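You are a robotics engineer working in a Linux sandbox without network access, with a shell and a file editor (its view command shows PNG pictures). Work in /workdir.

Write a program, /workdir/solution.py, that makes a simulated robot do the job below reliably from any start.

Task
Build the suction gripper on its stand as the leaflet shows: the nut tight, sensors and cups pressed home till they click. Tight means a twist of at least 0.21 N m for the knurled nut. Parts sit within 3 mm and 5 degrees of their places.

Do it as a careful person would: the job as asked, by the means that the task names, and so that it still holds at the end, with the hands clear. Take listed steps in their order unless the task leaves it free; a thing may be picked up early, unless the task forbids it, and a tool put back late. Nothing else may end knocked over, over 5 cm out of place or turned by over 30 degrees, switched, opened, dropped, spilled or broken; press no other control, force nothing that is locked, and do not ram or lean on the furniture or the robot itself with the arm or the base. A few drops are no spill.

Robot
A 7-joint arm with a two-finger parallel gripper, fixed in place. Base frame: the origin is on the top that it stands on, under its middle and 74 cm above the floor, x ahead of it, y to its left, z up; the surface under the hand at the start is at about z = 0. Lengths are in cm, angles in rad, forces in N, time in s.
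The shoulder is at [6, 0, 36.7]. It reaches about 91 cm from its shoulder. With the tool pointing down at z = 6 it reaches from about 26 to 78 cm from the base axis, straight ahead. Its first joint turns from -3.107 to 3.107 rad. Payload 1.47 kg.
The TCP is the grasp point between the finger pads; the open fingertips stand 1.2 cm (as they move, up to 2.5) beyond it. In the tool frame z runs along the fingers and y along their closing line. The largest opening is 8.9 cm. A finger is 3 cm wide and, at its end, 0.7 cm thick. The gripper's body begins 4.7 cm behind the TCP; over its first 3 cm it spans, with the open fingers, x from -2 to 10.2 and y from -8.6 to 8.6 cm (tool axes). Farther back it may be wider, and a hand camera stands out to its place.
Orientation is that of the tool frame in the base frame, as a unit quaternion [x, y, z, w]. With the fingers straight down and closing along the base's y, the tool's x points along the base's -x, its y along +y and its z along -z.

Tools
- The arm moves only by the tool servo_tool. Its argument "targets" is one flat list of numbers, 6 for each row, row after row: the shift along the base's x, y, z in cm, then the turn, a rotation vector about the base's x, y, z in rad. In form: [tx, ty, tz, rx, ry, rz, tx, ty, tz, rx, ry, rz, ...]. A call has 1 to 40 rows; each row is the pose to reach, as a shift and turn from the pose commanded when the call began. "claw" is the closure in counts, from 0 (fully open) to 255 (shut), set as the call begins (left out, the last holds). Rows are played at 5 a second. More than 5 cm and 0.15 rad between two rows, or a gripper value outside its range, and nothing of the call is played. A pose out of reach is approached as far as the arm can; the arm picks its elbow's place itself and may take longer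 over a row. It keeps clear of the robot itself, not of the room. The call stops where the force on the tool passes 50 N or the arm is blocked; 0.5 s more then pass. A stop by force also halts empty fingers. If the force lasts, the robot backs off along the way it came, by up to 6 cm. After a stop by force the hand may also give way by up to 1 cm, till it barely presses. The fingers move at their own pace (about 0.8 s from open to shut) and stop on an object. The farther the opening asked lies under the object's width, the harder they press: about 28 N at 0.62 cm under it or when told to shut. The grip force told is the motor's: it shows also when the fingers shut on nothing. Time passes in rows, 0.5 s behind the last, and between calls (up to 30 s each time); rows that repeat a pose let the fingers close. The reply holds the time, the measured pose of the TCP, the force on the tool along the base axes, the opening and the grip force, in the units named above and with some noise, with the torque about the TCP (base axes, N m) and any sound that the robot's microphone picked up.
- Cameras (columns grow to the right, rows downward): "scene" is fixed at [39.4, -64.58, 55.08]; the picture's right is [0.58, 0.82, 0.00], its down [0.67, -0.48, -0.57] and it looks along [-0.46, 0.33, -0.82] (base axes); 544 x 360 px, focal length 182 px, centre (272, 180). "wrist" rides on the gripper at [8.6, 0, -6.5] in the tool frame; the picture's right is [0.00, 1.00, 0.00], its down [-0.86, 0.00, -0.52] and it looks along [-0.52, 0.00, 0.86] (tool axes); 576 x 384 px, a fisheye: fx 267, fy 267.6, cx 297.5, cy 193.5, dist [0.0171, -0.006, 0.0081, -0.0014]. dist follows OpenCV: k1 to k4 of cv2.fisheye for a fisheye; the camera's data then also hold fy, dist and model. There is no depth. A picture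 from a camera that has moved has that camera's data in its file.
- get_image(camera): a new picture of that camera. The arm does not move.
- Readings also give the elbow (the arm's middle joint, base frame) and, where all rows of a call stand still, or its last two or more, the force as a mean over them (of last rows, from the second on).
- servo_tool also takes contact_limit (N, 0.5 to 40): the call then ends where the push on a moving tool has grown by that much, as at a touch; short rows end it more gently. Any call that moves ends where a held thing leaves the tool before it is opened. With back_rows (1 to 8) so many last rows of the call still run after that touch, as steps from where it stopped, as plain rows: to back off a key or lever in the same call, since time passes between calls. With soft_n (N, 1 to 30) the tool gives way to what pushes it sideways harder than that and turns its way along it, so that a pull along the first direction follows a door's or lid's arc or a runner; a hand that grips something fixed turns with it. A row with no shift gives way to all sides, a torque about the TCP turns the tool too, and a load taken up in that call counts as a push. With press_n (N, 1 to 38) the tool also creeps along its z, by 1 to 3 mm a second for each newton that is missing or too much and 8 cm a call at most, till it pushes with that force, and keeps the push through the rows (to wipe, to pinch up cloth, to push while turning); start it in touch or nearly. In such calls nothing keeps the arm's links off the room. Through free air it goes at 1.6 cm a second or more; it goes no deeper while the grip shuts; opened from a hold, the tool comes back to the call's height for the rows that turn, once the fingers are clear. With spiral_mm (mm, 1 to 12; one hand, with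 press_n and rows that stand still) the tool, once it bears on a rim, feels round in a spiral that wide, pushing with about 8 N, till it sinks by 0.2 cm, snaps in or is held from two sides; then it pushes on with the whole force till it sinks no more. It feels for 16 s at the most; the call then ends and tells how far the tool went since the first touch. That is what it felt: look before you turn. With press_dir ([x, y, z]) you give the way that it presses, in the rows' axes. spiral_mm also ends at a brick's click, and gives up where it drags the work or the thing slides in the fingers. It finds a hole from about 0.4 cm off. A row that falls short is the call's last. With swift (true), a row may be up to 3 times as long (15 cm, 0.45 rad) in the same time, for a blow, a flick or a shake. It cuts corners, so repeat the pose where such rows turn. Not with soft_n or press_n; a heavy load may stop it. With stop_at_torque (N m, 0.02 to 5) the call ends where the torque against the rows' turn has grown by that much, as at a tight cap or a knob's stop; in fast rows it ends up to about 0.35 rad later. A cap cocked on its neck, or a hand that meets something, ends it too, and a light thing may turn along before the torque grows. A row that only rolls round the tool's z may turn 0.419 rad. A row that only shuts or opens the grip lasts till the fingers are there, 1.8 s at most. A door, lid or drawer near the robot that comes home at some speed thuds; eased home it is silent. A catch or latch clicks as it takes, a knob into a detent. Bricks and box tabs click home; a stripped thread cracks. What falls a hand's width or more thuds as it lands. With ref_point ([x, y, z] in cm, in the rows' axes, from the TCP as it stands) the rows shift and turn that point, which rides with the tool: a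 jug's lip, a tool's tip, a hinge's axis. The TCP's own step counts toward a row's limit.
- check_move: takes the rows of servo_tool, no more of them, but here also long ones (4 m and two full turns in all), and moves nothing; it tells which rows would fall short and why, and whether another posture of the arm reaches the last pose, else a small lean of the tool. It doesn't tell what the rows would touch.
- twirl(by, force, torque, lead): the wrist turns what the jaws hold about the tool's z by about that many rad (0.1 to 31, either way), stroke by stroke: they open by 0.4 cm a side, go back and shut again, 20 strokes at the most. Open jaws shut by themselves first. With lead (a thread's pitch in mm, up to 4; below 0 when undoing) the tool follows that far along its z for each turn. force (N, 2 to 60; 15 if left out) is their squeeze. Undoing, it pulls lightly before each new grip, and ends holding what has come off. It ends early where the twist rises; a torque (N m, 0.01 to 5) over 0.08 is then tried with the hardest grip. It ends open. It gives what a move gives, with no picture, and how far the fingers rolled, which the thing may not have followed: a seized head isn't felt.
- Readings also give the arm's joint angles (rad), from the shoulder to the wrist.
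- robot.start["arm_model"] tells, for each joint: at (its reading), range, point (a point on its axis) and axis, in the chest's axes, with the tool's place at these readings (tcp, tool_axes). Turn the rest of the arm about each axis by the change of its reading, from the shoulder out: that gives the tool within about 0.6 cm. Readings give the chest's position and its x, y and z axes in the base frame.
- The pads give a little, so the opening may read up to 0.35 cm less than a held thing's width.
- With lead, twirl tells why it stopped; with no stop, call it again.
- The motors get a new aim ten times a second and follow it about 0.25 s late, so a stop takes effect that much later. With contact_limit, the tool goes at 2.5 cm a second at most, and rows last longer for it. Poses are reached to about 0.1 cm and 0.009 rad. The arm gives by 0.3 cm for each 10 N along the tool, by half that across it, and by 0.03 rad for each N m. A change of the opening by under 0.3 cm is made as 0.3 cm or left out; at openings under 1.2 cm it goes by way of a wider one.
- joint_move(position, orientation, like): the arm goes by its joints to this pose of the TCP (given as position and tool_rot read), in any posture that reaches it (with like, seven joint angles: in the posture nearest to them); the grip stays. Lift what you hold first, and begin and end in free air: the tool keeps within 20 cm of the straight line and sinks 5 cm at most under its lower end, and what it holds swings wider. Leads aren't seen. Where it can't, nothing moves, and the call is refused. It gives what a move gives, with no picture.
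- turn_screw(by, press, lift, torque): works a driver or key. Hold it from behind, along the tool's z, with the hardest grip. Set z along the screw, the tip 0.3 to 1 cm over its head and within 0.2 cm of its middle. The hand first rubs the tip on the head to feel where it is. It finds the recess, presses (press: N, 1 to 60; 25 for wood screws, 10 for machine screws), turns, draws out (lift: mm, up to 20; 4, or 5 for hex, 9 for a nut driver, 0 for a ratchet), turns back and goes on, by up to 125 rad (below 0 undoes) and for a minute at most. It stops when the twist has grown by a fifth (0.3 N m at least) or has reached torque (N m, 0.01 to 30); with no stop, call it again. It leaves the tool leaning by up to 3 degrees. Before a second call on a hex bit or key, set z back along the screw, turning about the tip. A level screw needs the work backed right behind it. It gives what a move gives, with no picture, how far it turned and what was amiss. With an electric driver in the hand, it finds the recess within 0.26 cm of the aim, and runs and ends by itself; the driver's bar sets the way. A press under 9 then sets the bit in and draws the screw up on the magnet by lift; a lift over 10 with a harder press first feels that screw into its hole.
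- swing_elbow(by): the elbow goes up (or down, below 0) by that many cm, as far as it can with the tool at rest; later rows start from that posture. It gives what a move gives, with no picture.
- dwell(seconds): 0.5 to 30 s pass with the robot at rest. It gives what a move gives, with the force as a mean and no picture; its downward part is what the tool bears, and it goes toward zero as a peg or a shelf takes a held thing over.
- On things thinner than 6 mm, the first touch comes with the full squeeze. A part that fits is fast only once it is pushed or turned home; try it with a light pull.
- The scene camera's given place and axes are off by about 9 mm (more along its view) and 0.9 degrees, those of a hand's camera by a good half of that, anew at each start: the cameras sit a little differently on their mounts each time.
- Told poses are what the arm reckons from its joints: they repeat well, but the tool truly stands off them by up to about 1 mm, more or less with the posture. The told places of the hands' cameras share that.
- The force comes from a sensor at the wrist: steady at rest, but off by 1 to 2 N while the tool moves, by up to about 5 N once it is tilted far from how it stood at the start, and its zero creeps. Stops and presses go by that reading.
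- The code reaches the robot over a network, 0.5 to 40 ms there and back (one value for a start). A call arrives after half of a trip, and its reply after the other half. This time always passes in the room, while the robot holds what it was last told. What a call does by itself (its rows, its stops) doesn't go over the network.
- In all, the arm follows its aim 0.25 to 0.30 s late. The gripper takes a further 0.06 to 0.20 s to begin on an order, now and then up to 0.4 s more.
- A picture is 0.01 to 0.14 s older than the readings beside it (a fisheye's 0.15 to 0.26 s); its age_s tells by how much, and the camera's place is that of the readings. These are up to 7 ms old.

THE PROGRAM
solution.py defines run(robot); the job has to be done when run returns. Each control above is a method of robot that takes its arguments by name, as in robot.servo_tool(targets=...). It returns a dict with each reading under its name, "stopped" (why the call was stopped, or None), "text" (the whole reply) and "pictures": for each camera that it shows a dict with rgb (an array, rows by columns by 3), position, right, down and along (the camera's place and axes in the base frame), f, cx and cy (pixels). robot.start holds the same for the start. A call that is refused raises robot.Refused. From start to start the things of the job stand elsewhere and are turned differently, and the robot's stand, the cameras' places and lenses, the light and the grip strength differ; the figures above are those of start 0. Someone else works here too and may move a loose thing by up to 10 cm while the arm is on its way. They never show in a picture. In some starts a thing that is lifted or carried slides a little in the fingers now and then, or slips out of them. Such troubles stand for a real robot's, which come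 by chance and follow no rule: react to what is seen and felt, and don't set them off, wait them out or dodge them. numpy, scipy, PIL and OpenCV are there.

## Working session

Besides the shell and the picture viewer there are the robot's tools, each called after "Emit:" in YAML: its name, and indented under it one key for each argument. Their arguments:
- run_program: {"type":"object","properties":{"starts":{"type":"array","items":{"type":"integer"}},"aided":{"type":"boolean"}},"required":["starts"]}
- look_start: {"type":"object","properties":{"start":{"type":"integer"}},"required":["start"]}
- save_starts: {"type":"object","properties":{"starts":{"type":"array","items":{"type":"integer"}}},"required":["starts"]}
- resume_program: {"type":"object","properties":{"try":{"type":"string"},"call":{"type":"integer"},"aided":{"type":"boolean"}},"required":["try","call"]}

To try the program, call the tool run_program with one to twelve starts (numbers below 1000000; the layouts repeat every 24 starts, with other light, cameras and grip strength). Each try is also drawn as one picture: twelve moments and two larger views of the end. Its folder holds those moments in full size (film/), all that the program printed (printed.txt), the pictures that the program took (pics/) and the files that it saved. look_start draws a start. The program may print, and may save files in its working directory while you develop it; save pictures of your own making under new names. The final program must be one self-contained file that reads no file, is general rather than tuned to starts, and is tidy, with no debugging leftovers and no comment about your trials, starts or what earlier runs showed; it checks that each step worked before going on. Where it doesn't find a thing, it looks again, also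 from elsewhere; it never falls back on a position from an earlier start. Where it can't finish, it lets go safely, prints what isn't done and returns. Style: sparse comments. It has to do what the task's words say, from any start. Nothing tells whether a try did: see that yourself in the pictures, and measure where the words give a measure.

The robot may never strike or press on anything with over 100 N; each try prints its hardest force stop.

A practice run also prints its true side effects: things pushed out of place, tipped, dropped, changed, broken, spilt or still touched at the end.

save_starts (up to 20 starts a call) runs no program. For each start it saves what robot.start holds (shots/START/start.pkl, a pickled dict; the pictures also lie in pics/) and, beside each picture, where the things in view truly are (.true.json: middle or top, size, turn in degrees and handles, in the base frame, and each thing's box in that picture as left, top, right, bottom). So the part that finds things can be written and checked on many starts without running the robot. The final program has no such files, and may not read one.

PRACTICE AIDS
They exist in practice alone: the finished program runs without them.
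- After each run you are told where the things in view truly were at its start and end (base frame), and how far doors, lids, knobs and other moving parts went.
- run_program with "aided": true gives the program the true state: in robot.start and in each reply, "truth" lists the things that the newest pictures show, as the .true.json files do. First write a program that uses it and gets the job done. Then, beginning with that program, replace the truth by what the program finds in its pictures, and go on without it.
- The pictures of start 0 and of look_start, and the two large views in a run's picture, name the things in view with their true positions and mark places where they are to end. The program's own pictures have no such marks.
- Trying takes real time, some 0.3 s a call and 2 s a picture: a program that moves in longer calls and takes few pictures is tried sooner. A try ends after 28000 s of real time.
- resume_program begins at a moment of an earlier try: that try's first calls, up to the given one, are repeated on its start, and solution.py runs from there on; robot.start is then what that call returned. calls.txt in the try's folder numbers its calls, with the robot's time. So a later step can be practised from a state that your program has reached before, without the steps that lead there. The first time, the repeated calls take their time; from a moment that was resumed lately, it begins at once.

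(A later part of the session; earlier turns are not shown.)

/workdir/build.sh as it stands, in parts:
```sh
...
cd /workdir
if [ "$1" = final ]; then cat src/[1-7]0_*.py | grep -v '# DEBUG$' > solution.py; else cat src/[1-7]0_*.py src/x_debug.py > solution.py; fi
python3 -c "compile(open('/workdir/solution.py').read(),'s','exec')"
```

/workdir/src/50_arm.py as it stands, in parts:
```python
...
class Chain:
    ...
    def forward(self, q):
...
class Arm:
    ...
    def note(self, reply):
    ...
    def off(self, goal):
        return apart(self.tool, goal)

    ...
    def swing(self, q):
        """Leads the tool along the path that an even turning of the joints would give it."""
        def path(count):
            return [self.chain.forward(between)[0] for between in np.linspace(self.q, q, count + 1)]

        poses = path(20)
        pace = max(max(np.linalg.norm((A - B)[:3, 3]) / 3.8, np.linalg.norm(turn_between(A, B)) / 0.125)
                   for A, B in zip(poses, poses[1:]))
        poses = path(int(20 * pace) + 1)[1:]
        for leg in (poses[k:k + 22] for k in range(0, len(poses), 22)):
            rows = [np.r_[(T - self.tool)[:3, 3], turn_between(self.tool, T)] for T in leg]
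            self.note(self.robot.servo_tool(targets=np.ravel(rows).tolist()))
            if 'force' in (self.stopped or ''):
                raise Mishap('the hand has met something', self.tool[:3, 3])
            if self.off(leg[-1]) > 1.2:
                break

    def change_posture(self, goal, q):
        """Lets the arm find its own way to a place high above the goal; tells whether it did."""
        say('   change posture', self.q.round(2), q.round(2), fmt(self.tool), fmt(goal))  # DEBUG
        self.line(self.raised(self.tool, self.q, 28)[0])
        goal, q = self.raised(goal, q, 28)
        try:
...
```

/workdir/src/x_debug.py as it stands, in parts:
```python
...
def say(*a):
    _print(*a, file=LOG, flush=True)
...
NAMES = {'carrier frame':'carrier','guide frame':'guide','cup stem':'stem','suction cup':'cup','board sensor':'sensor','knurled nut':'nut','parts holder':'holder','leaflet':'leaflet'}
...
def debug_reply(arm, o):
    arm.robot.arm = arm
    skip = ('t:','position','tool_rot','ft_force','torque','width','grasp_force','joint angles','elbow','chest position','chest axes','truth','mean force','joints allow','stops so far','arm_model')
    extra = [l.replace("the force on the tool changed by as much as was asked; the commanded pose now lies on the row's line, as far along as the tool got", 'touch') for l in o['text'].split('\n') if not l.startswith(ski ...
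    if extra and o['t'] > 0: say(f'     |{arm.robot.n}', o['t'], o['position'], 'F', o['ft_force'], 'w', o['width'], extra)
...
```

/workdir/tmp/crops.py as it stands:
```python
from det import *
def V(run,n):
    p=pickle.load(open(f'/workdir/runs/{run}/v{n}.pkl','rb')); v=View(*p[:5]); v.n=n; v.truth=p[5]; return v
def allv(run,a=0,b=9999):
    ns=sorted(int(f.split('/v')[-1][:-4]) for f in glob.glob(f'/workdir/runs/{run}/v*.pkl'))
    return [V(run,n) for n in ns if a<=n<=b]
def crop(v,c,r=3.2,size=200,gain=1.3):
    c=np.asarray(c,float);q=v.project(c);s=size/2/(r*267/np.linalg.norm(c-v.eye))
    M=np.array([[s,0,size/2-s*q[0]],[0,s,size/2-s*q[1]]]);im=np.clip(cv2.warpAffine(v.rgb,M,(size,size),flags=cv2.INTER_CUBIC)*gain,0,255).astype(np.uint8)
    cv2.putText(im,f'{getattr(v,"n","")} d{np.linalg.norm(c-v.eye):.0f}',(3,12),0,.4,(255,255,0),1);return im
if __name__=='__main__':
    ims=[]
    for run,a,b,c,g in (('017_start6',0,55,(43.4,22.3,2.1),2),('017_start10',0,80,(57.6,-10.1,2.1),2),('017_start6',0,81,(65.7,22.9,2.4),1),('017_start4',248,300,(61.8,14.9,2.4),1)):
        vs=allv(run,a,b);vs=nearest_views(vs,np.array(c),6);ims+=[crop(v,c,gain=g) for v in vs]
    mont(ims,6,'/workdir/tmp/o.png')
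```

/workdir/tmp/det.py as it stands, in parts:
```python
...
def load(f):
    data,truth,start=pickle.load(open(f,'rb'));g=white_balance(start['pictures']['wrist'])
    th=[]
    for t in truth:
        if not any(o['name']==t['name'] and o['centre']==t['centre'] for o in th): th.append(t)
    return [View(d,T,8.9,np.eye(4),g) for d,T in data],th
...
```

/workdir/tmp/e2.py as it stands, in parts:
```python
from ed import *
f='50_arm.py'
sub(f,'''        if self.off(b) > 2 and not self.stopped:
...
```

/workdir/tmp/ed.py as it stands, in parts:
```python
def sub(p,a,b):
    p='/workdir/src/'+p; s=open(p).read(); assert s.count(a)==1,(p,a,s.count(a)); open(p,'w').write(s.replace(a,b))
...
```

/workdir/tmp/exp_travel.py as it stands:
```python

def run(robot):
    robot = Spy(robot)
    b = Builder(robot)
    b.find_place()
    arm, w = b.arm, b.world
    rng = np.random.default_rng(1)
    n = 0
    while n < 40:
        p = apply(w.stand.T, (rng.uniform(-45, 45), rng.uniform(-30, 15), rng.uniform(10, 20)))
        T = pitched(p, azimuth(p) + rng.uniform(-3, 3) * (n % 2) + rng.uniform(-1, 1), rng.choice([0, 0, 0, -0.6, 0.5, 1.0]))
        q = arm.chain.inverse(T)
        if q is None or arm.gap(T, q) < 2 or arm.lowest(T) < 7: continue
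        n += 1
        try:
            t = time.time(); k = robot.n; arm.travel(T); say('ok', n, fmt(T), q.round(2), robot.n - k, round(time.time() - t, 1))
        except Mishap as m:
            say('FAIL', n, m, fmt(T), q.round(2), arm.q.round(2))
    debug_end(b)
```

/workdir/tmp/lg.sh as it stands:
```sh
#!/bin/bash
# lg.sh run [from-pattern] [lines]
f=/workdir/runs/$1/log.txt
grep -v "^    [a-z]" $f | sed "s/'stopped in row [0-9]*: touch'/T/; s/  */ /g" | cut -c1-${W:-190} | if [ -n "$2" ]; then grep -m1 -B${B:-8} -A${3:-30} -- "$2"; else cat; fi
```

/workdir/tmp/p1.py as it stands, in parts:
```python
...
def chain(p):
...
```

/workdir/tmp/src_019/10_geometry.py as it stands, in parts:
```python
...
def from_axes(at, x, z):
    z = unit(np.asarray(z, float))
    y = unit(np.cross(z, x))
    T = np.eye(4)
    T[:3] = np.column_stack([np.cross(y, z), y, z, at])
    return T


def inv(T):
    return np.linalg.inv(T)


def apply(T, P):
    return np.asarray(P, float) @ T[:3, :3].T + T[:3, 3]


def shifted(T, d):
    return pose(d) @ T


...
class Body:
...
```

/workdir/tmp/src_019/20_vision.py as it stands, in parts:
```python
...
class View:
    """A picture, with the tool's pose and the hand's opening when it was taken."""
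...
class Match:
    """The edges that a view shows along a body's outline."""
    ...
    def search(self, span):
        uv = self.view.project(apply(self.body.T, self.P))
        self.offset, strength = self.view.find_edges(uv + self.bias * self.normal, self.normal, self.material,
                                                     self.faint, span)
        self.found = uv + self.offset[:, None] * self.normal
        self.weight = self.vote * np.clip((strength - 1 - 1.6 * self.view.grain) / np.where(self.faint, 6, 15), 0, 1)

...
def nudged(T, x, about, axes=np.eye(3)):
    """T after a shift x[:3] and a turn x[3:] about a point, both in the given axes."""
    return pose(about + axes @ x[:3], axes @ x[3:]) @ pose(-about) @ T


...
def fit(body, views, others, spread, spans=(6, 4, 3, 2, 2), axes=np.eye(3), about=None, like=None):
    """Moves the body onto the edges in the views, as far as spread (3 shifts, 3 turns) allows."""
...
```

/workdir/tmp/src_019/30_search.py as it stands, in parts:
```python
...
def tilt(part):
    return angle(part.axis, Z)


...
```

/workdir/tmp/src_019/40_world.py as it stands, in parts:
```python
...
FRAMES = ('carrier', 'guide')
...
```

```bash
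cd /workdir; for s in 14 21; do W=230 tmp/lg.sh 020_start$s | grep -B0 -A1 "posture\|FAIL\||\|look_at" | grep -v "^--" ; echo ====; done
```

```text
 posture [ 0.98 -0.25 -1.16 0.02 -0.76 -0.07 0.54] [-0.36 -0.24 0. 2.89 0.53 0.69 -2.37]
 posture [ 0.75 -0.13 -0.79 0.03 -0.46 -0.09 0.34] [ 0.13 -0.31 0. 2.7 0.52 0.72 -1.69]
 posture [-0.46 -0.05 0.53 0.02 0.27 -0.06 -0.2 ] [ 0.53 -0.31 0. 2.94 -0.51 0.71 2.39]
 posture [ 0.5 -0.11 -0.43 -0.02 -0.41 0.1 0.42] [-1.03 -1.14 0. 2.96 0. 1.33 0.56]
 posture [ 1.09 -0.25 -1.07 -0.03 -0.54 0.11 0.43] [-1.22 -0.23 0. 2.57 0. 0.8 0. ]
 posture [ 0.84 -0.11 -0.92 -0.04 -0.68 0.09 0.49] [-0.74 -0.22 0. 2.73 -0. 0.29 0. ]
 posture [ 0.85 -0.34 -1.11 -0.02 -1.31 0.07 0.91] [-0.56 -0.48 0. 2.93 0.56 0.54 -1.39]
world@32 stand [31.58 1.89 0. ] yaw -90.0 tilt 0 mount [0.05 0.17 0.24] extent [-58. 60. -41. 37.] leaflet 0.90 lacking []
 posture [ 1.12 -0.25 -1.24 -0.04 -0.72 0.14 0.52] [-1.1 -0.18 0. 2.81 0. 0.5 -0.51]
ok 1 [ 20.01 -27.6 15.5 ] yaw -34.0 tilt 180 [-1.1 -0.18 0. 2.81 0. 0.5 -0.51] 2 10.4
 posture [-0.34 0.02 0.34 -0. -0.12 0. 0.08] [1.04 0.24 0. 2.19 0. 0.72 0.48]
ok 3 [30.43 41.28 18.53] yaw 31.9 tilt 180 [1.04 0.24 0. 2.19 0. 0.72 0.48] 2 4.7
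 posture [ 0.48 0.03 -0.48 0.01 0.14 -0.04 -0.11] [-0.8 0.27 0. 2.28 -0.37 1.13 -0.36]
ok 4 [ 24.52 -28.7 15.11] yaw -10.5 tilt 146 [-0.8 0.27 0. 2.28 -0.37 1.13 -0.36] 4 8.3
FAIL 5 there is no clear way [ 37.01 -14.6 11.92] yaw -60.6 tilt 151 [ 0.09 0.27 0. 2.8 1.27 -0.47 -0.15] [-0.32 0.3 -0.48 2.28 -0.23 1.1 -0.48]
 posture [-0.29 0.01 0.3 -0.01 -0.08 0.06 0.04] [ 0.99 0.28 0. 2.21 -1.06 0.6 -1.19]
ok 6 [40.06 39.56 18.62] yaw 175.5 tilt 146 [ 0.99 0.28 0. 2.21 -1.06 0.6 -1.19] 4 9.8
 posture [-0.29 0.02 0.31 -0. -0.17 0. 0.12] [1.08 0.39 0. 2.01 0. 0.74 0.44]
ok 7 [30.63 46.26 17.2 ] yaw 37.0 tilt 180 [1.08 0.39 0. 2.01 0. 0.74 0.44] 2 5.7
 posture [-0.48 -0.01 0.48 0. 0.06 -0. -0.04] [ 0.85 -0.07 0. 2.6 0. 0.61 -2.08]
ok 8 [30.34 27.52 18.05] yaw 167.9 tilt 180 [ 0.85 -0.07 0. 2.6 0. 0.61 -2.08] 2 5.0
 posture [ 0.48 -0. -0.48 -0. -0.01 -0. 0.01] [-1.16 -0.01 0. 2.62 0. 0.54 -0.35]
ok 9 [ 20.62 -33.63 15.9 ] yaw -46.6 tilt 180 [-1.16 -0.01 0. 2.62 0. 0.54 -0.35] 3 7.4
FAIL 11 there is no clear way [38.98 27.85 10.63] yaw 1.7 tilt 151 [ 1.11 0.49 0. 2.38 1.61 -0.44 -0.59] [-0.61 0.14 -0.19 2.43 1.14 0.25 -1.49]
ok 12 [ 31.01 -18.38 14.32] yaw 105.1 tilt 180 [-0.63 -0.13 0. 2.82 0. 0.45 -2.47] 2 5.0
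 posture [-0.81 -0.05 0.89 -0.01 0.34 0.02 -0.24] [ 1.29 -0.12 0. 2.86 0. 0.4 0.97]
ok 14 [14.35 28.6 13.14] yaw 18.3 tilt 180 [ 1.29 -0.12 0. 2.86 0. 0.4 0.97] 4 8.0
 posture [ 0.35 0.02 -0.36 -0. 0.18 0.01 -0.12] [-0.93 0.33 0. 2.08 0. 0.74 -0.19]
ok 15 [ 36.46 -40.56 17.91] yaw -42.0 tilt 180 [-0.93 0.33 0. 2.08 0. 0.74 -0.19] 4 8.9
 |74 161.0 [24.67, -15.64, 16.02] F [1.3, 0.2, -0.1] w 8.88 ["out of reach, approached as far as the arm can: row 7 (row 7: the arm would meet the robot's body; short by 2.7 cm and 0.0 rad)"]
 posture [ 0.8 -0.06 -0.63 -0.04 0.7 0.51 -0.77] [ 0.72 0.89 0. 2.97 1.49 -0.84 0.9 ]
FAIL 16 the arm did not get there [ 24.1 -15.17 10.77] yaw -76.8 tilt 123 [ 0.72 0.89 0. 2.97 1.49 -0.84 0.9 ] [ 1.52 0.84 -0.63 2.93 2.19 -0.33 0.12]
 posture [ 1.08 -0.11 -1.09 0.04 -0.23 -0.14 0.16] [ 1.12 -0.07 0. 2.71 1.31 0.24 -1.75]
ok 17 [24.35 34.95 17.85] yaw 93.1 tilt 151 [ 1.12 -0.07 0. 2.71 1.31 0.24 -1.75] 4 8.7
 posture [ 0.98 0.26 -0.96 -0.05 0.8 0.19 -0.56] [0.9 0.34 0. 2.29 0. 0.51 1.18]
ok 18 [34.58 35.69 11.88] yaw -16.4 tilt 180 [0.9 0.34 0. 2.29 0. 0.51 1.18] 2 4.2
 posture [-0.58 -0.04 0.59 0. 0.05 -0.14 0. ] [ 0.56 -0.23 0. 2.98 -1.56 0.32 2.23]
ok 20 [30.45 14.51 13.81] yaw -9.6 tilt 151 [ 0.56 -0.23 0. 2.98 -1.56 0.32 2.23] 2 5.4
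 posture [-0.31 0.02 0.29 -0.01 -0.24 0.02 0.17] [0.66 0.38 0. 2.29 0. 0.47 0.18]
ok 22 [42.3 28.06 10.17] yaw 27.3 tilt 180 [0.66 0.38 0. 2.29 0. 0.47 0.18] 2 5.2
 posture [-0.43 0.01 0.42 -0. -0.08 -0. 0.05] [ 0.6 0.1 0. 2.46 0. 0.58 -0.26]
ok 23 [39.78 23.3 16.06] yaw 49.5 tilt 180 [ 0.6 0.1 0. 2.46 0. 0.58 -0.26] 2 2.6
 posture [ 0.86 -0.4 -1.2 -0.1 -1.12 0.43 0.73] [-1.72 -0.51 0. 3.12 0. 0.53 0.82]
ok 24 [ 2.78 -21.58 14.47] yaw -145.2 tilt 180 [-1.72 -0.51 0. 3.12 0. 0.53 0.82] 3 9.1
 posture [ 0.78 0.24 -0.92 -0.04 0.43 0.23 -0.33] [-0.98 0.47 0. 1.93 0.31 1.28 0.38]
ok 26 [ 34.55 -30.62 16.02] yaw -87.6 tilt 146 [-0.98 0.47 0. 1.93 0.31 1.28 0.38] 4 10.3
FAIL 29 there is no clear way [ 43.84 -29.15 10.23] yaw -53.6 tilt 151 [-0.44 0.46 0. 2.5 0.72 -0.35 -0.25] [ 0.48 0.42 0.24 2.26 -1.44 0.38 1.97]
 posture [-1.02 0.27 1. 0.07 -0.76 -0.29 0.52] [0.83 0.34 0. 2.31 1.01 0.73 0.78]
ok 30 [28.55 38.47 12.61] yaw -45.6 tilt 146 [0.83 0.34 0. 2.31 1.01 0.73 0.78] 2 4.2
 posture [-0.48 -0.02 0.51 -0. 0.18 0.01 -0.13] [-0.67 -0.17 0. 2.78 0. 0.53 0.14]
ok 31 [ 30.87 -19.79 16.07] yaw -46.6 tilt 180 [-0.67 -0.17 0. 2.78 0. 0.53 0.14] 3 7.2
 posture [-1.18 0.13 1.12 -0.01 -0.42 0.04 0.32] [ 1.22 0.09 0. 2.6 0. 0.45 -2.08]
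ok 32 [18.98 34.99 13.4 ] yaw -170.9 tilt 180 [ 1.22 0.09 0. 2.6 0. 0.45 -2.08] 3 8.0
 posture [ 0.95 0.17 -0.96 -0.03 0.5 0.08 -0.37] [1.01 0.22 0. 2.3 0. 0.62 2.19]
ok 34 [30. 38.61 16.17] yaw -67.5 tilt 180 [1.01 0.22 0. 2.3 0. 0.62 2.19] 2 6.2
 posture [ 1.75 -0.78 -1.66 -0.03 -0.39 0.62 0.11] [-0.56 0.09 0. 2.54 -1.23 0.33 1.84]
ok 35 [ 42.78 -23.91 16.71] yaw -71.6 tilt 151 [-0.56 0.09 0. 2.54 -1.23 0.33 1.84] 3 8.7
FAIL 36 there is no clear way [44.97 41. 16.46] yaw -177.2 tilt 180 [ 0.81 0.52 0. 1.83 -0. 0.79 -2.38] [ 1.19 -0.69 -1.66 2.51 -1.62 0.95 1.96]
 posture [ 1. -0.83 -1.49 -0.13 -1.45 0.86 0.88] [-1.64 -0.35 0. 3.16 0. 0.34 -0.1 ]
ok 37 [ 4.53 -21.08 11.67] yaw -88.2 tilt 180 [-1.64 -0.35 0. 3.16 0. 0.34 -0.1 ] 2 5.1
 posture [ 1.3 -1. -1.49 -0.12 -1.36 0.81 0.92] [-1.64 -0.19 0. 2.9 0. 0.43 -0.6 ]
ok 38 [ 4.11 -28.49 13.86] yaw -59.2 tilt 180 [-1.64 -0.19 0. 2.9 0. 0.43 -0.6 ] 2 2.9
 posture [ 0.64 0.07 -0.6 -0.02 0.41 0.04 -0.3 ] [1.45 0.27 0. 2.42 0. 0.45 0.99]
ok 39 [11.08 42.19 11.38] yaw 26.1 tilt 180 [1.45 0.27 0. 2.42 0. 0.45 0.99] 3 9.9
 posture [ 0.75 -0.09 -0.8 -0.02 -0.42 0.06 0.32] [ 0.81 -0.26 0. 2.79 0. 0.61 1.83]
ok 40 [27.51 22.43 18.06] yaw -58.7 tilt 180 [ 0.81 -0.26 0. 2.79 0. 0.61 1.83] 2 3.8
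====
 posture [ 0.88 0.07 -0.88 -0.02 0.17 0.08 -0.13] [ 0.53 0.11 0. 2.49 0.55 0.69 -2.25]
 posture [-0.56 0.03 0.56 -0.01 -0.1 0.04 0.07] [ 1.06 0.11 0. 2.49 -0.55 0.69 2.25]
 posture [-0.42 0.01 0.43 -0. -0.06 0.02 0.04] [ 0.65 0.07 0. 2.33 -0.51 0.55 1.25]
 posture [-0.46 0.07 0.53 -0.02 -0.5 0.06 0.32] [ 0.61 0.53 0. 1.73 -0. 0.53 -0. ]
 posture [-0.52 0.09 0.6 -0.03 -0.56 0.08 0.36] [ 0.93 0.51 0. 1.76 -0. 0.52 -0. ]
 posture [-1.38 0.32 1.35 0.02 -0.82 -0.05 0.6 ] [ 0.83 0.08 0. 2.39 0.56 0.5 -1.31]
world@28 stand [32.81 27.78 0. ] yaw 44.9 tilt 0 mount [0.12 0.7 0.49] extent [-58. 60. -41. 37.] leaflet 0.88 lacking []
 posture [-0.28 0.07 0.52 -0.01 -0.48 0.05 0.21] [ 0.63 0.98 0. 1.06 0. 1.1 -0.51]
ok 1 [61.88 40.4 15.5 ] yaw 64.9 tilt 180 [ 0.63 0.98 0. 1.06 0. 1.1 -0.51] 2 16.1
 posture [-0.4 0.02 0.42 0.01 -0.09 -0.09 0.06] [ 0.71 0.27 0. 2.31 1.01 1.24 -2.59]
ok 4 [21.89 36.85 19.62] yaw 148.7 tilt 123 [ 0.71 0.27 0. 2.31 1.01 1.24 -2.59] 4 8.0
 posture [-0.67 0.24 0.89 -0.03 0.48 -0.06 -0.9 ] [ 0.71 0.65 0. 2.22 -0.13 -0.72 0.04]
ok 5 [52.15 43.65 19.18] yaw 46.7 tilt 123 [ 0.71 0.65 0. 2.22 -0.13 -0.72 0.04] 3 6.8
 posture [-0.58 0.1 0.62 0.05 -0.58 -0.18 0.38] [ 0.77 0.56 0. 1.97 0.85 0.67 -2.02]
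ok 6 [40.66 43.27 11.92] yaw 119.9 tilt 151 [ 0.77 0.56 0. 1.97 0.85 0.67 -2.02] 2 5.2
 posture [ 0.27 0.04 -0.42 0.02 0.53 -0.05 -0.27] [ 0.93 0.94 0. 1.19 -0.45 0.63 0.87]
ok 7 [54.43 59.51 18.86] yaw 21.7 tilt 151 [ 0.93 0.94 0. 1.19 -0.45 0.63 0.87] 2 5.1
 posture [ 0.51 -0.05 -0.53 0.02 -0.14 -0.12 0.09] [ 0.04 -0.23 0. 2.87 1.15 0.63 0.88]
ok 8 [35.96 8.7 16.92] yaw -106.2 tilt 146 [ 0.04 -0.23 0. 2.87 1.15 0.63 0.88] 3 7.0
 posture [ 0.3 -0.01 -0.34 -0. -0.17 0.01 0.12] [ 0.42 -0.28 0. 2.86 -0. 0.56 0.09]
ok 10 [32.72 12.09 16.65] yaw 19.1 tilt 180 [ 0.42 -0.28 0. 2.86 -0. 0.56 0.09] 2 3.5
 posture [ 0.63 0.17 -0.66 0.11 -0.05 0.47 0.49] [ 1.07 0.93 0. 2.03 1.17 -0.92 -0.2 ]
ok 12 [50.18 34.53 10.77] yaw 1.1 tilt 123 [ 1.07 0.93 0. 2.03 1.17 -0.92 -0.2 ] 2 4.9
 posture [-0.4 -0.05 0.46 -0.04 0.3 0.23 -0.19] [-0.02 -0.73 0. 3.13 0.75 0.74 -1.86]
ok 13 [29.24 7. 19.41] yaw 72.7 tilt 151 [-0.02 -0.73 0. 3.13 0.75 0.74 -1.86] 3 7.8
 posture [ 0.61 0.04 -0.62 0.05 -0.25 0.12 0.28] [ 0.48 0.27 0. 2.99 1.03 -0.55 0.21]
ok 19 [35.46 -3.4 10.46] yaw -41.9 tilt 151 [ 0.48 0.27 0. 2.99 1.03 -0.55 0.21] 4 8.1
 posture [ 0.22 0.04 -0.35 -0.01 0.35 0.04 -0.17] [ 0.38 0.95 0. 1.23 -0. 0.96 -0.1 ]
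ok 23 [68.18 24.83 11.66] yaw 27.5 tilt 180 [ 0.38 0.95 0. 1.23 -0. 0.96 -0.1 ] 2 4.6
 posture [ 1.25 0.08 -1.25 -0.03 -0.05 -0.09 0.1 ] [ 0.48 0.03 0. 2.64 -1.97 0.23 -0.85]
ok 24 [40.44 20. 15.76] yaw -174.2 tilt 146 [ 0.48 0.03 0. 2.64 -1.97 0.23 -0.85] 3 7.6
 posture [ 0.83 -0.08 -0.89 -0.01 -0.35 0.03 0.25] [ 1.21 -0.16 0. 2.76 -0. 0.54 0.87]
ok 25 [17.48 30.32 16.49] yaw 19.4 tilt 180 [ 1.21 -0.16 0. 2.76 -0. 0.54 0.87] 3 7.2
 posture [ 0.29 0.04 -0.41 -0.02 0.3 0.13 -0.13] [ 0.27 0.76 0. 1.43 0.61 1. -1.84]
ok 26 [65.63 26.2 18.07] yaw 100.7 tilt 151 [ 0.27 0.76 0. 1.43 0.61 1. -1.84] 2 4.9
 posture [ 0.78 0.24 -0.87 -0.05 0.78 0.19 -0.5 ] [ 0.4 0.53 0. 1.95 -0. 0.66 -0.04]
ok 27 [55.83 20.87 12.44] yaw 25.3 tilt 180 [ 0.4 0.53 0. 1.95 -0. 0.66 -0.04] 2 4.6
 posture [ 1.15 0.35 -1.2 -0.05 0.72 0.18 -0.5 ] [ 0.35 0.22 0. 2.24 -0. 0.68 0.51]
ok 28 [49.83 15.94 17.79] yaw -9.1 tilt 180 [ 0.35 0.22 0. 2.24 -0. 0.68 0.51] 2 3.2
 posture [ 1.07 0.28 -1.02 -0.05 0.82 0.19 -0.58] [ 0.41 0.27 0. 2.4 -0. 0.47 0.25]
ok 29 [45.3 17.18 11.75] yaw 9.4 tilt 180 [ 0.41 0.27 0. 2.4 -0. 0.47 0.25] 2 2.7
 posture [ 1.06 0.26 -1.15 -0.04 0.33 0.34 -0.16] [-0.02 0.2 0. 2.32 1. 0.7 1.04]
ok 30 [52.71 7.61 18.33] yaw -107.3 tilt 146 [-0.02 0.2 0. 2.32 1. 0.7 1.04] 2 4.9
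 posture [ 0.36 0.1 -0.64 -0.02 0.58 0.09 -0.26] [0.97 0.91 0. 1.15 0. 1.08 0.12]
ok 31 [44.57 55.85 16.65] yaw 48.7 tilt 180 [0.97 0.91 0. 1.15 0. 1.08 0.12] 3 6.2
 posture [ 1.03 0.45 -1.19 -0.06 0.93 0.3 -0.6 ] [ 0.55 0.38 0. 2.03 -0. 0.73 2.07]
ok 32 [50.31 27.09 16.76] yaw -87.2 tilt 180 [ 0.55 0.38 0. 2.03 -0. 0.73 2.07] 3 6.3
 posture [ 0.55 0.13 -0.65 -0. 0.42 0.01 -0.31] [ 0.64 0.66 0. 1.77 -0.17 1.3 -0.2 ]
ok 33 [43.16 22.92 11.23] yaw 53.6 tilt 146 [ 0.64 0.66 0. 1.77 -0.17 1.3 -0.2 ] 2 5.8
 posture [ 1.53 0.64 -1.5 -0.07 0.95 0.31 -0.68] [ 0.47 0.03 0. 2.55 -0. 0.56 2.3 ]
ok 34 [40.27 17.38 16.14] yaw -104.8 tilt 180 [ 0.47 0.03 0. 2.55 -0. 0.56 2.3 ] 3 6.4
 posture [ 0.83 0.19 -0.92 -0.02 0.53 0.1 -0.36] [ 0.55 0.34 0. 1.99 -0. 0.81 0.4 ]
ok 35 [50.68 27.63 19.88] yaw 8.8 tilt 180 [ 0.55 0.34 0. 1.99 -0. 0.81 0.4 ] 2 4.9
 posture [ 0.61 0.14 -0.6 0.01 1.43 -0.02 -1.03] [ 0.65 0.74 0. 1.73 -0.75 0.26 1.06]
ok 36 [59.17 41.35 12.73] yaw 15.7 tilt 151 [ 0.65 0.74 0. 1.73 -0.75 0.26 1.06] 2 4.1
====
```

```bash
cd /workdir/tmp; cat > e3.py <<'E'
from ed import *
f='50_arm.py'
sub(f,'''            if self.off(leg[-1]) > 1.2:
                break
''','''            if self.off(leg[-1]) > 1.2:
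                return
        elbow, wanted = (self.chain.forward(angles)[1][3] for angles in (self.q, q))
        if np.linalg.norm(elbow - wanted) > 5:
            was, t = self.tool, self.robot.t  # DEBUG
            self.note(self.robot.swing_elbow(by=10))
            say('   elbow', (elbow - wanted).round(1), (self.chain.forward(self.q)[1][3] - wanted).round(1), round(self.off(was), 2), round(self.robot.t - t, 1))  # DEBUG
''')
sub('x_debug.py',"    arm.robot.arm = arm\n","    arm.robot.arm, arm.robot.t = arm, o['t']\n")
E
python3 e3.py; cd ..; sed -i 's/while n < 40/while n < 30/' tmp/exp_travel.py; ./build.sh dev; cat tmp/exp_travel.py >> solution.py
```

```text
(no output)
```

Emit:
run_program:
  starts: [14,21]

```text
start 14: the program ran to its end; ended at 276 s after 124 calls; force stops 0; side effects: none; picture: runs/021_start14/film.png
truly, at the start (base frame, cm): carrier frame middle [18.8, 14.3, 1.2], turned 8.0 degrees; guide frame middle [31.2, 39.9, 0.5], turned -129.0 degrees; cup stem middle [38.0, 5.4, 3.2], turned -21.0 degrees; cup stem middle [18.5, -25.0, 3.2], turned 81.0 degrees; cup stem middle [43.8, -23.1, 3.2], turned 74.0 degrees; cup stem middle [39.0, -3.7, 3.2], turned 175.0 degrees; suction cup middle [32.1, 7.1, 2.1], turned -154.0 degrees; suction cup middle [33.7, -2.7, 2.1], turned -152.0 degrees; suction cup middle [19.0, -33.8, 1.1], turned -9.0 degrees; suction cup middle [18.2, -20.0, 1.1], turned 63.0 degrees; board sensor middle [13.0, -14.2, 2.0], turned -32.0 degrees; board sensor middle [25.5, -33.4, 2.0], turned 129.0 degrees; knurled nut middle [34.7, -34.4, 0.8], turned 137.0 degrees; leaflet middle [54.4, 4.7, 13.3], turned -95.0 degrees
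truly, at the end (base frame, cm): carrier frame middle [18.8, 14.3, 1.2], turned 8.0 degrees; guide frame middle [31.2, 39.9, 0.5], turned -129.0 degrees; cup stem middle [38.0, 5.4, 3.2], turned -21.0 degrees; pen torch middle [16.0, 73.0, 3.2], turned -90.0 degrees; leaflet middle [54.4, 4.7, 13.3], turned -95.0 degrees; swab tube middle [16.0, 79.5, 4.1], turned -90.0 degrees; lens kit case middle [32.5, 85.0, 1.4], turned -90.0 degrees
 [124 calls, 11 pictures, 234 s, cpu 16]

start 21: the program ran to its end; ended at 244 s after 116 calls; force stops 0; side effects: none; picture: runs/021_start21/film.png
truly, at the start (base frame, cm): carrier frame middle [44.3, 12.0, 1.2], turned 35.0 degrees; guide frame middle [21.3, 10.0, 0.5], turned -79.0 degrees; cup stem middle [58.7, 57.1, 3.2], turned 16.0 degrees; cup stem middle [24.5, 30.7, 3.2], turned 176.0 degrees; cup stem middle [49.9, 24.1, 3.2], turned -98.0 degrees; cup stem middle [60.9, 21.9, 3.2], turned -108.0 degrees; suction cup middle [39.7, 30.9, 1.1], turned -152.0 degrees; suction cup middle [40.3, 48.9, 1.1], turned 132.0 degrees; suction cup middle [65.5, 43.6, 1.1], turned -77.0 degrees; suction cup middle [44.8, 43.5, 2.7], turned -70.0 degrees; board sensor middle [43.0, 27.5, 2.0], turned 98.0 degrees; board sensor middle [44.5, 56.5, 2.0], turned -108.0 degrees; knurled nut middle [54.3, 59.7, 0.8], turned -178.0 degrees
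truly, at the end (base frame, cm): carrier frame middle [44.3, 12.0, 1.2], turned 35.0 degrees; guide frame middle [21.3, 10.0, 0.5], turned -79.0 degrees; cup stem middle [58.7, 57.1, 3.2], turned 16.0 degrees; cup stem middle [24.5, 30.7, 3.2], turned 176.0 degrees; cup stem middle [49.9, 24.1, 3.2], turned -98.0 degrees; cup stem middle [60.9, 21.9, 3.2], turned -108.0 degrees; suction cup middle [39.7, 30.9, 1.1], turned -152.0 degrees; suction cup middle [40.3, 48.9, 1.1], turned 132.0 degrees; suction cup middle [65.5, 43.6, 1.1], turned -77.0 degrees; suction cup middle [44.8, 43.5, 2.7], turned -70.0 degrees; board sensor middle [43.0, 27.5, 2.0], turned 98.0 degrees; board sensor middle [44.5, 56.5, 2.0], turned -108.0 degrees; knurled nut middle [54.3, 59.7, 0.8], turned -178.0 degrees; parts holder middle [49.8, 43.5, 0.8], turned 45.0 degrees
 [116 calls, 10 pictures, 215 s, cpu 14]
```

```bash
cd /workdir; for s in 14 21; do W=200 tmp/lg.sh 021_start$s | grep "posture\|FAIL\||\|look_at\|elbow" | cut -c1-150 | head -50; echo ====; done
```

```text
 |7 13.5 [31.17, -4.2, 14.99] F [0.1, -0.3, -0.3] w 8.88 ['out of reach, approached as far as the arm can: row 1']
 elbow [ -5.6 -11.8 -3.1] [-2.2 -5. -0.5] 0.14 1.3
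 posture [ 0.6 -0.07 -0.66 0.02 -0.3 -0.07 0.21] [-0.36 -0.24 0. 2.89 0.53 0.69 -2.37]
 posture [ 0.31 -0.01 -0.32 0. -0.14 -0.03 0.11] [ 0.13 -0.31 0. 2.7 0.52 0.72 -1.69]
 posture [-0.38 -0.02 0.42 -0.01 0.29 0.01 -0.22] [ 0.95 -0.24 0. 2.74 -0. 0.29 0. ]
 |17 26.0 [23.41, 19.98, 23.62] F [0.3, 0.2, -0.3] w 8.88 ['out of reach, approached as far as the arm can: row 1']
 elbow [-5.9 5.4 -1.1] [-3.9 3.5 -0.5] 0.08 1.0
 posture [-0.28 -0.02 0.3 -0. 0.23 0.02 -0.18] [ 0.85 -0.62 0. 2.86 0. 0.89 0.64]
 |21 32.3 [28.36, 7.37, 14.97] F [0.3, 0.1, 0.1] w 8.88 ['out of reach, approached as far as the arm can: row 1']
 elbow [-5.3 7.5 -1.6] [-0.6 0.6 -0. ] 0.1 1.5
 |25 37.9 [15.39, -15.64, 28.21] F [0.3, 0.0, -0.3] w 8.88 ['out of reach, approached as far as the arm can: row 1']
 elbow [-15.1 -16.6 -6.9] [-3.8 -2.7 -0.1] 0.11 1.4
 posture [ 0.49 -0.03 -0.49 -0. -0.17 0.01 0.13] [-1.22 -0.23 0. 2.57 0. 0.8 0. ]
 |35 49.4 [33.96, -13.51, 21.03] F [0.2, -0.2, -0.1] w 8.88 ['out of reach, approached as far as the arm can: row 1']
 elbow [-5.1 -7. -1.6] [-0.4 -0.3 -0.1] 0.05 1.3
 |43 71.5 [45.24, 32.42, 26.21] F [0.4, -0.1, -0.2] w 8.88 ['out of reach, approached as far as the arm can: row 1']
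 elbow [ 4.5 -5. -0.9] [ 3.1 -3.5 -0.5] 0.06 1.0
 posture [-0.6 0.09 0.62 -0.01 -0.41 0.05 0.29] [0.69 0.39 0. 2.08 0. 0.67 2.06]
 |46 78.4 [30.46, 41.36, 18.56] F [0.0, 0.2, 0.0] w 8.88 ['out of reach, approached as far as the arm can: row 1']
 elbow [10.7 -6.1 -3. ] [ 4.6 -2.6 -0.6] 0.1 1.3
 posture [-0.67 0.07 0.69 -0.01 -0.28 0.03 0.21] [1.04 0.24 0. 2.19 0. 0.72 0.48]
FAIL 5 there is no clear way [ 37.01 -14.59 11.93] yaw -60.6 tilt 151 [ 0.09 0.27 0. 2.8 1.28 -0.47 -0.15] [-0.59 0.28 -0.21 2.28 -0.31 1.12 -0.41]
 posture [-0.6 0.07 0.64 -0.02 -0.19 0.17 0.09] [ 0.99 0.28 0. 2.21 -1.06 0.6 -1.19]
 |57 107.5 [30.68, 46.34, 17.3] F [0.4, 0.0, -0.1] w 8.88 ['out of reach, approached as far as the arm can: row 1']
 elbow [ 5.5 -2.8 -0.8] [ 3.7 -1.9 -0.4] 0.05 1.1
 posture [-0.38 0.03 0.41 -0. -0.24 0.02 0.17] [1.08 0.39 0. 2.01 0. 0.74 0.44]
 posture [-0.61 -0.02 0.62 0. 0.09 -0.01 -0.06] [ 0.85 -0.07 0. 2.6 0. 0.61 -2.08]
 posture [ 0.36 0. -0.36 -0.01 -0.01 0.01 0.01] [-1.16 -0.01 0. 2.62 0. 0.54 -0.35]
FAIL 11 there is no clear way [38.98 27.85 10.64] yaw 1.7 tilt 151 [ 1.11 0.49 0. 2.38 1.61 -0.44 -0.59] [-0.71 0.14 -0.08 2.44 1.13 0.22 -1.48]
 |74 148.0 [14.37, 28.6, 17.22] F [0.4, -0.2, -0.2] w 8.88 ['out of reach, approached as far as the arm can: row 1']
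 elbow [-8.1 2.3 -1.2] [-6.3 1.8 -0.7] 0.05 1.0
 posture [-0.73 -0.05 0.81 -0.01 0.28 0.02 -0.19] [ 1.29 -0.12 0. 2.86 0. 0.4 0.97]
 posture [ 0.39 0.03 -0.41 -0. 0.19 0.01 -0.13] [-0.93 0.33 0. 2.08 0. 0.74 -0.19]
 |83 171.8 [24.18, -15.25, 11.4] F [1.3, 0.3, -0.3] w 8.88 ["out of reach, approached as far as the arm can: row 8 (row 8: the arm would meet the robo
 posture [ 0.83 0.19 -0.52 -0.15 0.88 0.64 -0.79] [ 0.72 0.89 0. 2.97 1.5 -0.84 0.9 ]
FAIL 16 the arm did not get there [ 24.1 -15.17 10.79] yaw -76.8 tilt 123 [ 0.72 0.89 0. 2.97 1.5 -0.84 0.9 ] [ 1.55 1.08 -0.52 2.82 2.37 -0.19 0.11]
 posture [ 0.61 -0.02 -0.61 0.01 -0.05 -0.05 0.04] [ 1.12 -0.07 0. 2.71 1.31 0.24 -1.75]
 |89 187.9 [34.56, 35.68, 11.89] F [0.6, -0.1, 0.1] w 8.88 ['out of reach, approached as far as the arm can: row 1']
 elbow [-9.6 7.1 -2.7] [-2.8 2.2 -0.2] 0.14 1.4
 posture [ 0.36 0.02 -0.35 -0.01 0.24 0.02 -0.18] [0.9 0.34 0. 2.29 0. 0.51 1.18]
 posture [-0.45 -0.03 0.45 0. 0.05 -0.11 -0.01] [ 0.56 -0.23 0. 2.98 -1.56 0.32 2.22]
 posture [-0.36 0.01 0.35 -0.01 -0.07 0. 0.05] [ 0.6 0.1 0. 2.46 0. 0.58 -0.26]
 |105 225.8 [2.87, -21.56, 17.16] F [0.7, -0.1, -0.2] w 8.88 ['out of reach, approached as far as the arm can: row 1']
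 elbow [-20.5 2.3 -9.3] [-20.5 2.4 -9.4] 0.05 0.9
 posture [ 0.85 -0.41 -1.19 -0.09 -1.12 0.44 0.73] [-1.72 -0.51 0. 3.12 0. 0.53 0.82]
 |113 249.8 [34.45, -30.59, 31.85] F [0.3, 0.6, 0.2] w 8.88 ['out of reach, approached as far as the arm can: row 1']
 elbow [ 7.7 4.2 -1.8] [ 3.6 2.2 -0.4] 0.12 1.2
 posture [ 0.51 0.09 -0.58 -0.03 0.24 0.11 -0.19] [-0.98 0.47 0. 1.93 0.31 1.28 0.38]
 |118 262.3 [4.99, 24.29, 26.21] F [0.4, 0.3, 0.0] w 8.88 ['out of reach, approached as far as the arm can: row 1']
 elbow [-11.5 0.6 -2. ] [-5.6 0.1 -0.4] 0.15 1.1
====
 posture [ 0.77 0.06 -0.77 -0.02 0.17 0.09 -0.12] [ 0.52 0.15 0. 2.44 0.55 0.7 -2.23]
 |9 14.6 [20.35, 19.75, 22.88] F [-0.4, 0.3, -0.5] w 8.89 ['out of reach, approached as far as the arm can: row 1']
 elbow [ 4.4 -5.5 -1.1] [ 2.7 -3.3 -0.4] 0.05 1.0
 |13 21.6 [29.92, 7.68, 23.5] F [0.3, -0.1, 0.0] w 8.89 ['out of reach, approached as far as the arm can: row 1']
 elbow [-1.5 5.6 -0.5] [-0.6 2. -0.1] 0.07 1.0
 posture [-0.81 0.07 0.81 -0.02 -0.2 0.1 0.15] [ 1.03 0.15 0. 2.44 -0.55 0.7 2.23]
 posture [-0.74 0.04 0.75 -0.01 -0.17 0.05 0.12] [ 0.64 0.12 0. 2.28 -0.5 0.56 1.24]
 |23 33.3 [61.68, 38.58, 22.94] F [0.1, -0.2, 0.1] w 8.89 ['out of reach, approached as far as the arm can: row 1']
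 elbow [ 6. -8.2 -2.8] [ 2.2 -3. -0.4] 0.08 1.3
 posture [-0.26 0.02 0.3 -0.01 -0.28 0.02 0.18] [ 0.61 0.57 0. 1.66 -0. 0.56 -0. ]
 posture [-0.34 0.04 0.39 -0.01 -0.35 0.03 0.22] [ 0.92 0.55 0. 1.69 -0. 0.55 -0. ]
 |30 40.5 [37.17, 37.28, 20.91] F [-0.3, 0.5, -0.2] w 8.89 ['out of reach, approached as far as the arm can: row 1']
 elbow [ 3.6 -3.8 -0.4] [ 3.7 -3.8 -0.4] 0.06 0.8
 posture [-1.03 0.1 1.03 0.02 -0.37 -0.07 0.26] [ 0.82 0.12 0. 2.34 0.55 0.51 -1.3 ]
 posture [-0.18 0.02 0.33 -0. -0.3 0.02 0.13] [ 0.63 0.98 0. 1.06 0. 1.1 -0.51]
 posture [ 0.38 0.03 -0.39 0.01 0.1 -0.11 -0.05] [ 0.86 0.35 0. 2.28 -1.17 1.13 2.57]
 |46 82.3 [52.08, 43.64, 21.87] F [0.0, 1.1, 0.4] w 8.89 ['out of reach, approached as far as the arm can: row 1']
 elbow [ 7.7 -8.1 -3.6] [ 1.9 -2.1 -0.2] 0.03 1.4
 |49 88.4 [40.69, 43.25, 11.91] F [-0.6, 0.9, -0.3] w 8.89 ['out of reach, approached as far as the arm can: row 1']
 elbow [ 9.4 -11.3 -4.4] [ 4.4 -5. -0.8] 0.08 1.3
 posture [-0.44 0.05 0.47 0.04 -0.38 -0.15 0.24] [ 0.77 0.56 0. 1.97 0.85 0.67 -2.02]
 |52 94.4 [54.35, 59.54, 18.86] F [0.7, -0.1, 0.1] w 8.89 ['out of reach, approached as far as the arm can: row 1']
 elbow [-4.9 3.5 -1.3] [-4. 2.8 -0.8] 0.16 1.0
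 posture [ 0.26 0.04 -0.4 0.01 0.51 -0.04 -0.26] [ 0.93 0.94 0. 1.19 -0.45 0.62 0.87]
 posture [ 0.46 -0.04 -0.47 0.02 -0.12 -0.1 0.09] [ 0.04 -0.23 0. 2.87 1.15 0.63 0.88]
 |65 125.3 [50.04, 34.61, 13.86] F [1.9, 0.1, 1.2] w 8.89 ['out of reach, approached as far as the arm can: row 1']
 elbow [-15.3 5.3 -4.9] [-4.5 2.1 -0.4] 0.15 1.4
 |68 132.7 [29.23, 7.06, 19.41] F [-0.3, 0.3, -0.2] w 8.89 ['out of reach, approached as far as the arm can: row 1']
 elbow [ 0.7 7.1 -0.7] [ 0.7 7.1 -0.7] 0.04 0.9
 posture [-0.33 -0.03 0.37 -0.03 0.26 0.18 -0.18] [-0.03 -0.73 0. 3.13 0.75 0.75 -1.86]
 |70 136.6 [26.54, 3.68, 16.3] F [1.0, -0.5, -0.5] w 8.89 ["out of reach, approached as far as the arm can: row 9 (row 9: the arm would meet the robot
 change posture [-0.3 -0.69 0.7 3.06 0.55 0.81 -0.88] [ 0.79 -0.33 0. 3.07 -1.53 0.33 2.19] [26.54 3.68 16.3 ] yaw 41.6 tilt 175 [24.66 18.06 13.82] y
 posture [ 0.65 0.05 -0.66 0.05 -0.29 0.12 0.32] [ 0.48 0.27 0. 2.99 1.03 -0.55 0.21]
 posture [ 0.31 -0.01 -0.33 -0. -0.14 0.01 0.1 ] [ 0.52 -0.25 0. 2.75 -0. 0.64 0.96]
 posture [ 0.24 0.04 -0.38 -0.01 0.38 0.04 -0.19] [ 0.38 0.95 0. 1.23 -0. 0.96 -0.1 ]
 elbow [-10.2 19.7 -10.3] [-5.2 9.4 -2. ] 0.13 2.3
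 posture [ 1.46 0.29 -1.11 0.23 2.42 -0.56 -1.94] [ 0.48 0.02 0. 2.64 -1.97 0.23 -0.85]
 |104 219.3 [17.48, 30.26, 21.18] F [0.5, -0.8, -0.6] w 8.89 ['out of reach, approached as far as the arm can: row 1']
 elbow [ 5.8 -2.2 -0.7] [ 3. -1.2 -0.2] 0.1 1.1
 posture [ 0.34 -0.01 -0.36 0. -0.12 -0. 0.09] [ 1.21 -0.16 0. 2.76 -0. 0.54 0.87]
 |109 231.8 [55.81, 20.89, 12.5] F [0.9, -0.5, -0.4] w 8.89 ['out of reach, approached as far as the arm can: row 1']
 elbow [-3.9 8.8 -1.9] [-2.2 4.9 -0.6] 0.12 1.1
 posture [ 0.37 0.04 -0.39 -0.01 0.33 0.03 -0.22] [ 0.4 0.53 0. 1.95 -0. 0.66 -0.04]
 posture [ 0.59 0.04 -0.6 -0. 0.23 0.01 -0.17] [ 0.35 0.22 0. 2.24 -0. 0.68 0.51]
 posture [ 0.49 0.03 -0.46 -0. 0.28 0.01 -0.2 ] [ 0.41 0.27 0. 2.4 -0. 0.47 0.25]
 posture [ 0.58 0.05 -0.61 -0.01 0.13 0.11 -0.07] [-0.02 0.2 0. 2.32 1. 0.7 1.04]
====
```

```bash
cd /workdir/tmp; export OMP_NUM_THREADS=1 OPENBLAS_NUM_THREADS=1; cat > hb.py <<'E'
from crops import *
import re
from types import SimpleNamespace as NS
def cases(pat):
    for f in sorted(glob.glob(f'/workdir/runs/{pat}/log.txt')):
        run=f.split('/')[-2];learn=None
        for l in open(f):
            if l.startswith(' take'): learn=None
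            m=re.search(r'learn@(\d+)',l)
            if m: learn=int(m.group(1))
            m=re.search(r'hold@(\d+)',l)
            if m: yield run,learn,int(m.group(1))
def st(run,n): return pickle.load(open(f'/workdir/runs/{run}/v{n}.pkl','rb'))
def things(s):
    B=lambda x:x and Body(*x)
    return [b for b in [B(s['stand']),B(s['holder']),B(s['leaflet'])]+[B(x) for x in s['loose']]+[B(x) for x in s['mounted'].values()] if b]
def setup(run,learn,n):
    imprint=None;p=st(run,n);part=Body(*p[6]['held'])
    if learn:
        q=st(run,learn);v=View(*q[:5]);b=Body(*q[6]['held']);th=things(q[6])
        level=from_axes(0*Z,np.cross(q[1][:3,1],Z),Z)[:3,:3]
        fit(b,[v],th,(0.1,0.1,0.02,0.002,0.005,0),(4,3,2,2),level)
        if b.seen*b.score>6: imprint=Match(v,b,th);imprint.search(3)
        part.T=p[1]@inv(q[1])@b.T
    return part,View(*p[:5]),things(p[6]),imprint,p[1],p[5]
if __name__=='__main__':
  out=[]
  for run,learn,n in cases(sys.argv[1]):
    part,view,th,imprint,tool,truth=setup(run,learn,n)
    c=[t for t in truth if NAMES.get(t['name'])==part.kind]
    if not c: continue
    t=min(c,key=lambda t:np.linalg.norm(part.centre-t['centre']))
    spread=(0.2,0.05,0.2,0.005,0.06,0.02) if part.kind in FRAMES else (0.06,0.03,0.08,0.002,0.03,0)
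    res=[]
    for drop in np.arange(-0.5,1.8,0.25):
        for sw in (0,-.14,.14) if part.kind not in FRAMES else (0,):
            T=shifted(nudged(part.T,np.r_[0,0,0,0,sw,0],apply(tool,1.8*Z),tool[:3,:3]),-drop*Z)
            b=fit(Body(part.kind,T),[view],th,spread,(4,3,2,2),tool[:3,:3],apply(tool,1.8*Z),imprint)
            res.append((drop,sw,b.score,b.seen,*(b.centre-part.centre),np.degrees(tilt(b))))
    out.append(dict(run=run,n=n,kind=part.kind,imp=imprint is not None and float(imprint.weight.sum()),true=np.array(t['centre'])-part.centre,ttilt=t['tilt'],tilt=np.degrees(tilt(part)),res=np.array(res),width=view.hand and st(run,n)[2]))
  pickle.dump(out,open(sys.argv[2],'wb'))
E
(python3 hb.py '019_start1[2-7]' hb1.pkl & (python3 hb.py '019_start[12][0189]' hb2.pkl; python3 hb.py '019_start2[23]' hb3.pkl;  python3 hb.py '018*' hb4.pkl); wait) 2>&1 | tail -5
```

```text
                                    ~~~~~^^^^^^^^^^^^^
  File "/workdir/tmp/hb.py", line 18, in setup
    imprint=None;p=st(run,n);part=Body(*p[6]['held'])
                                        ~^^^
IndexError: tuple index out of range
```

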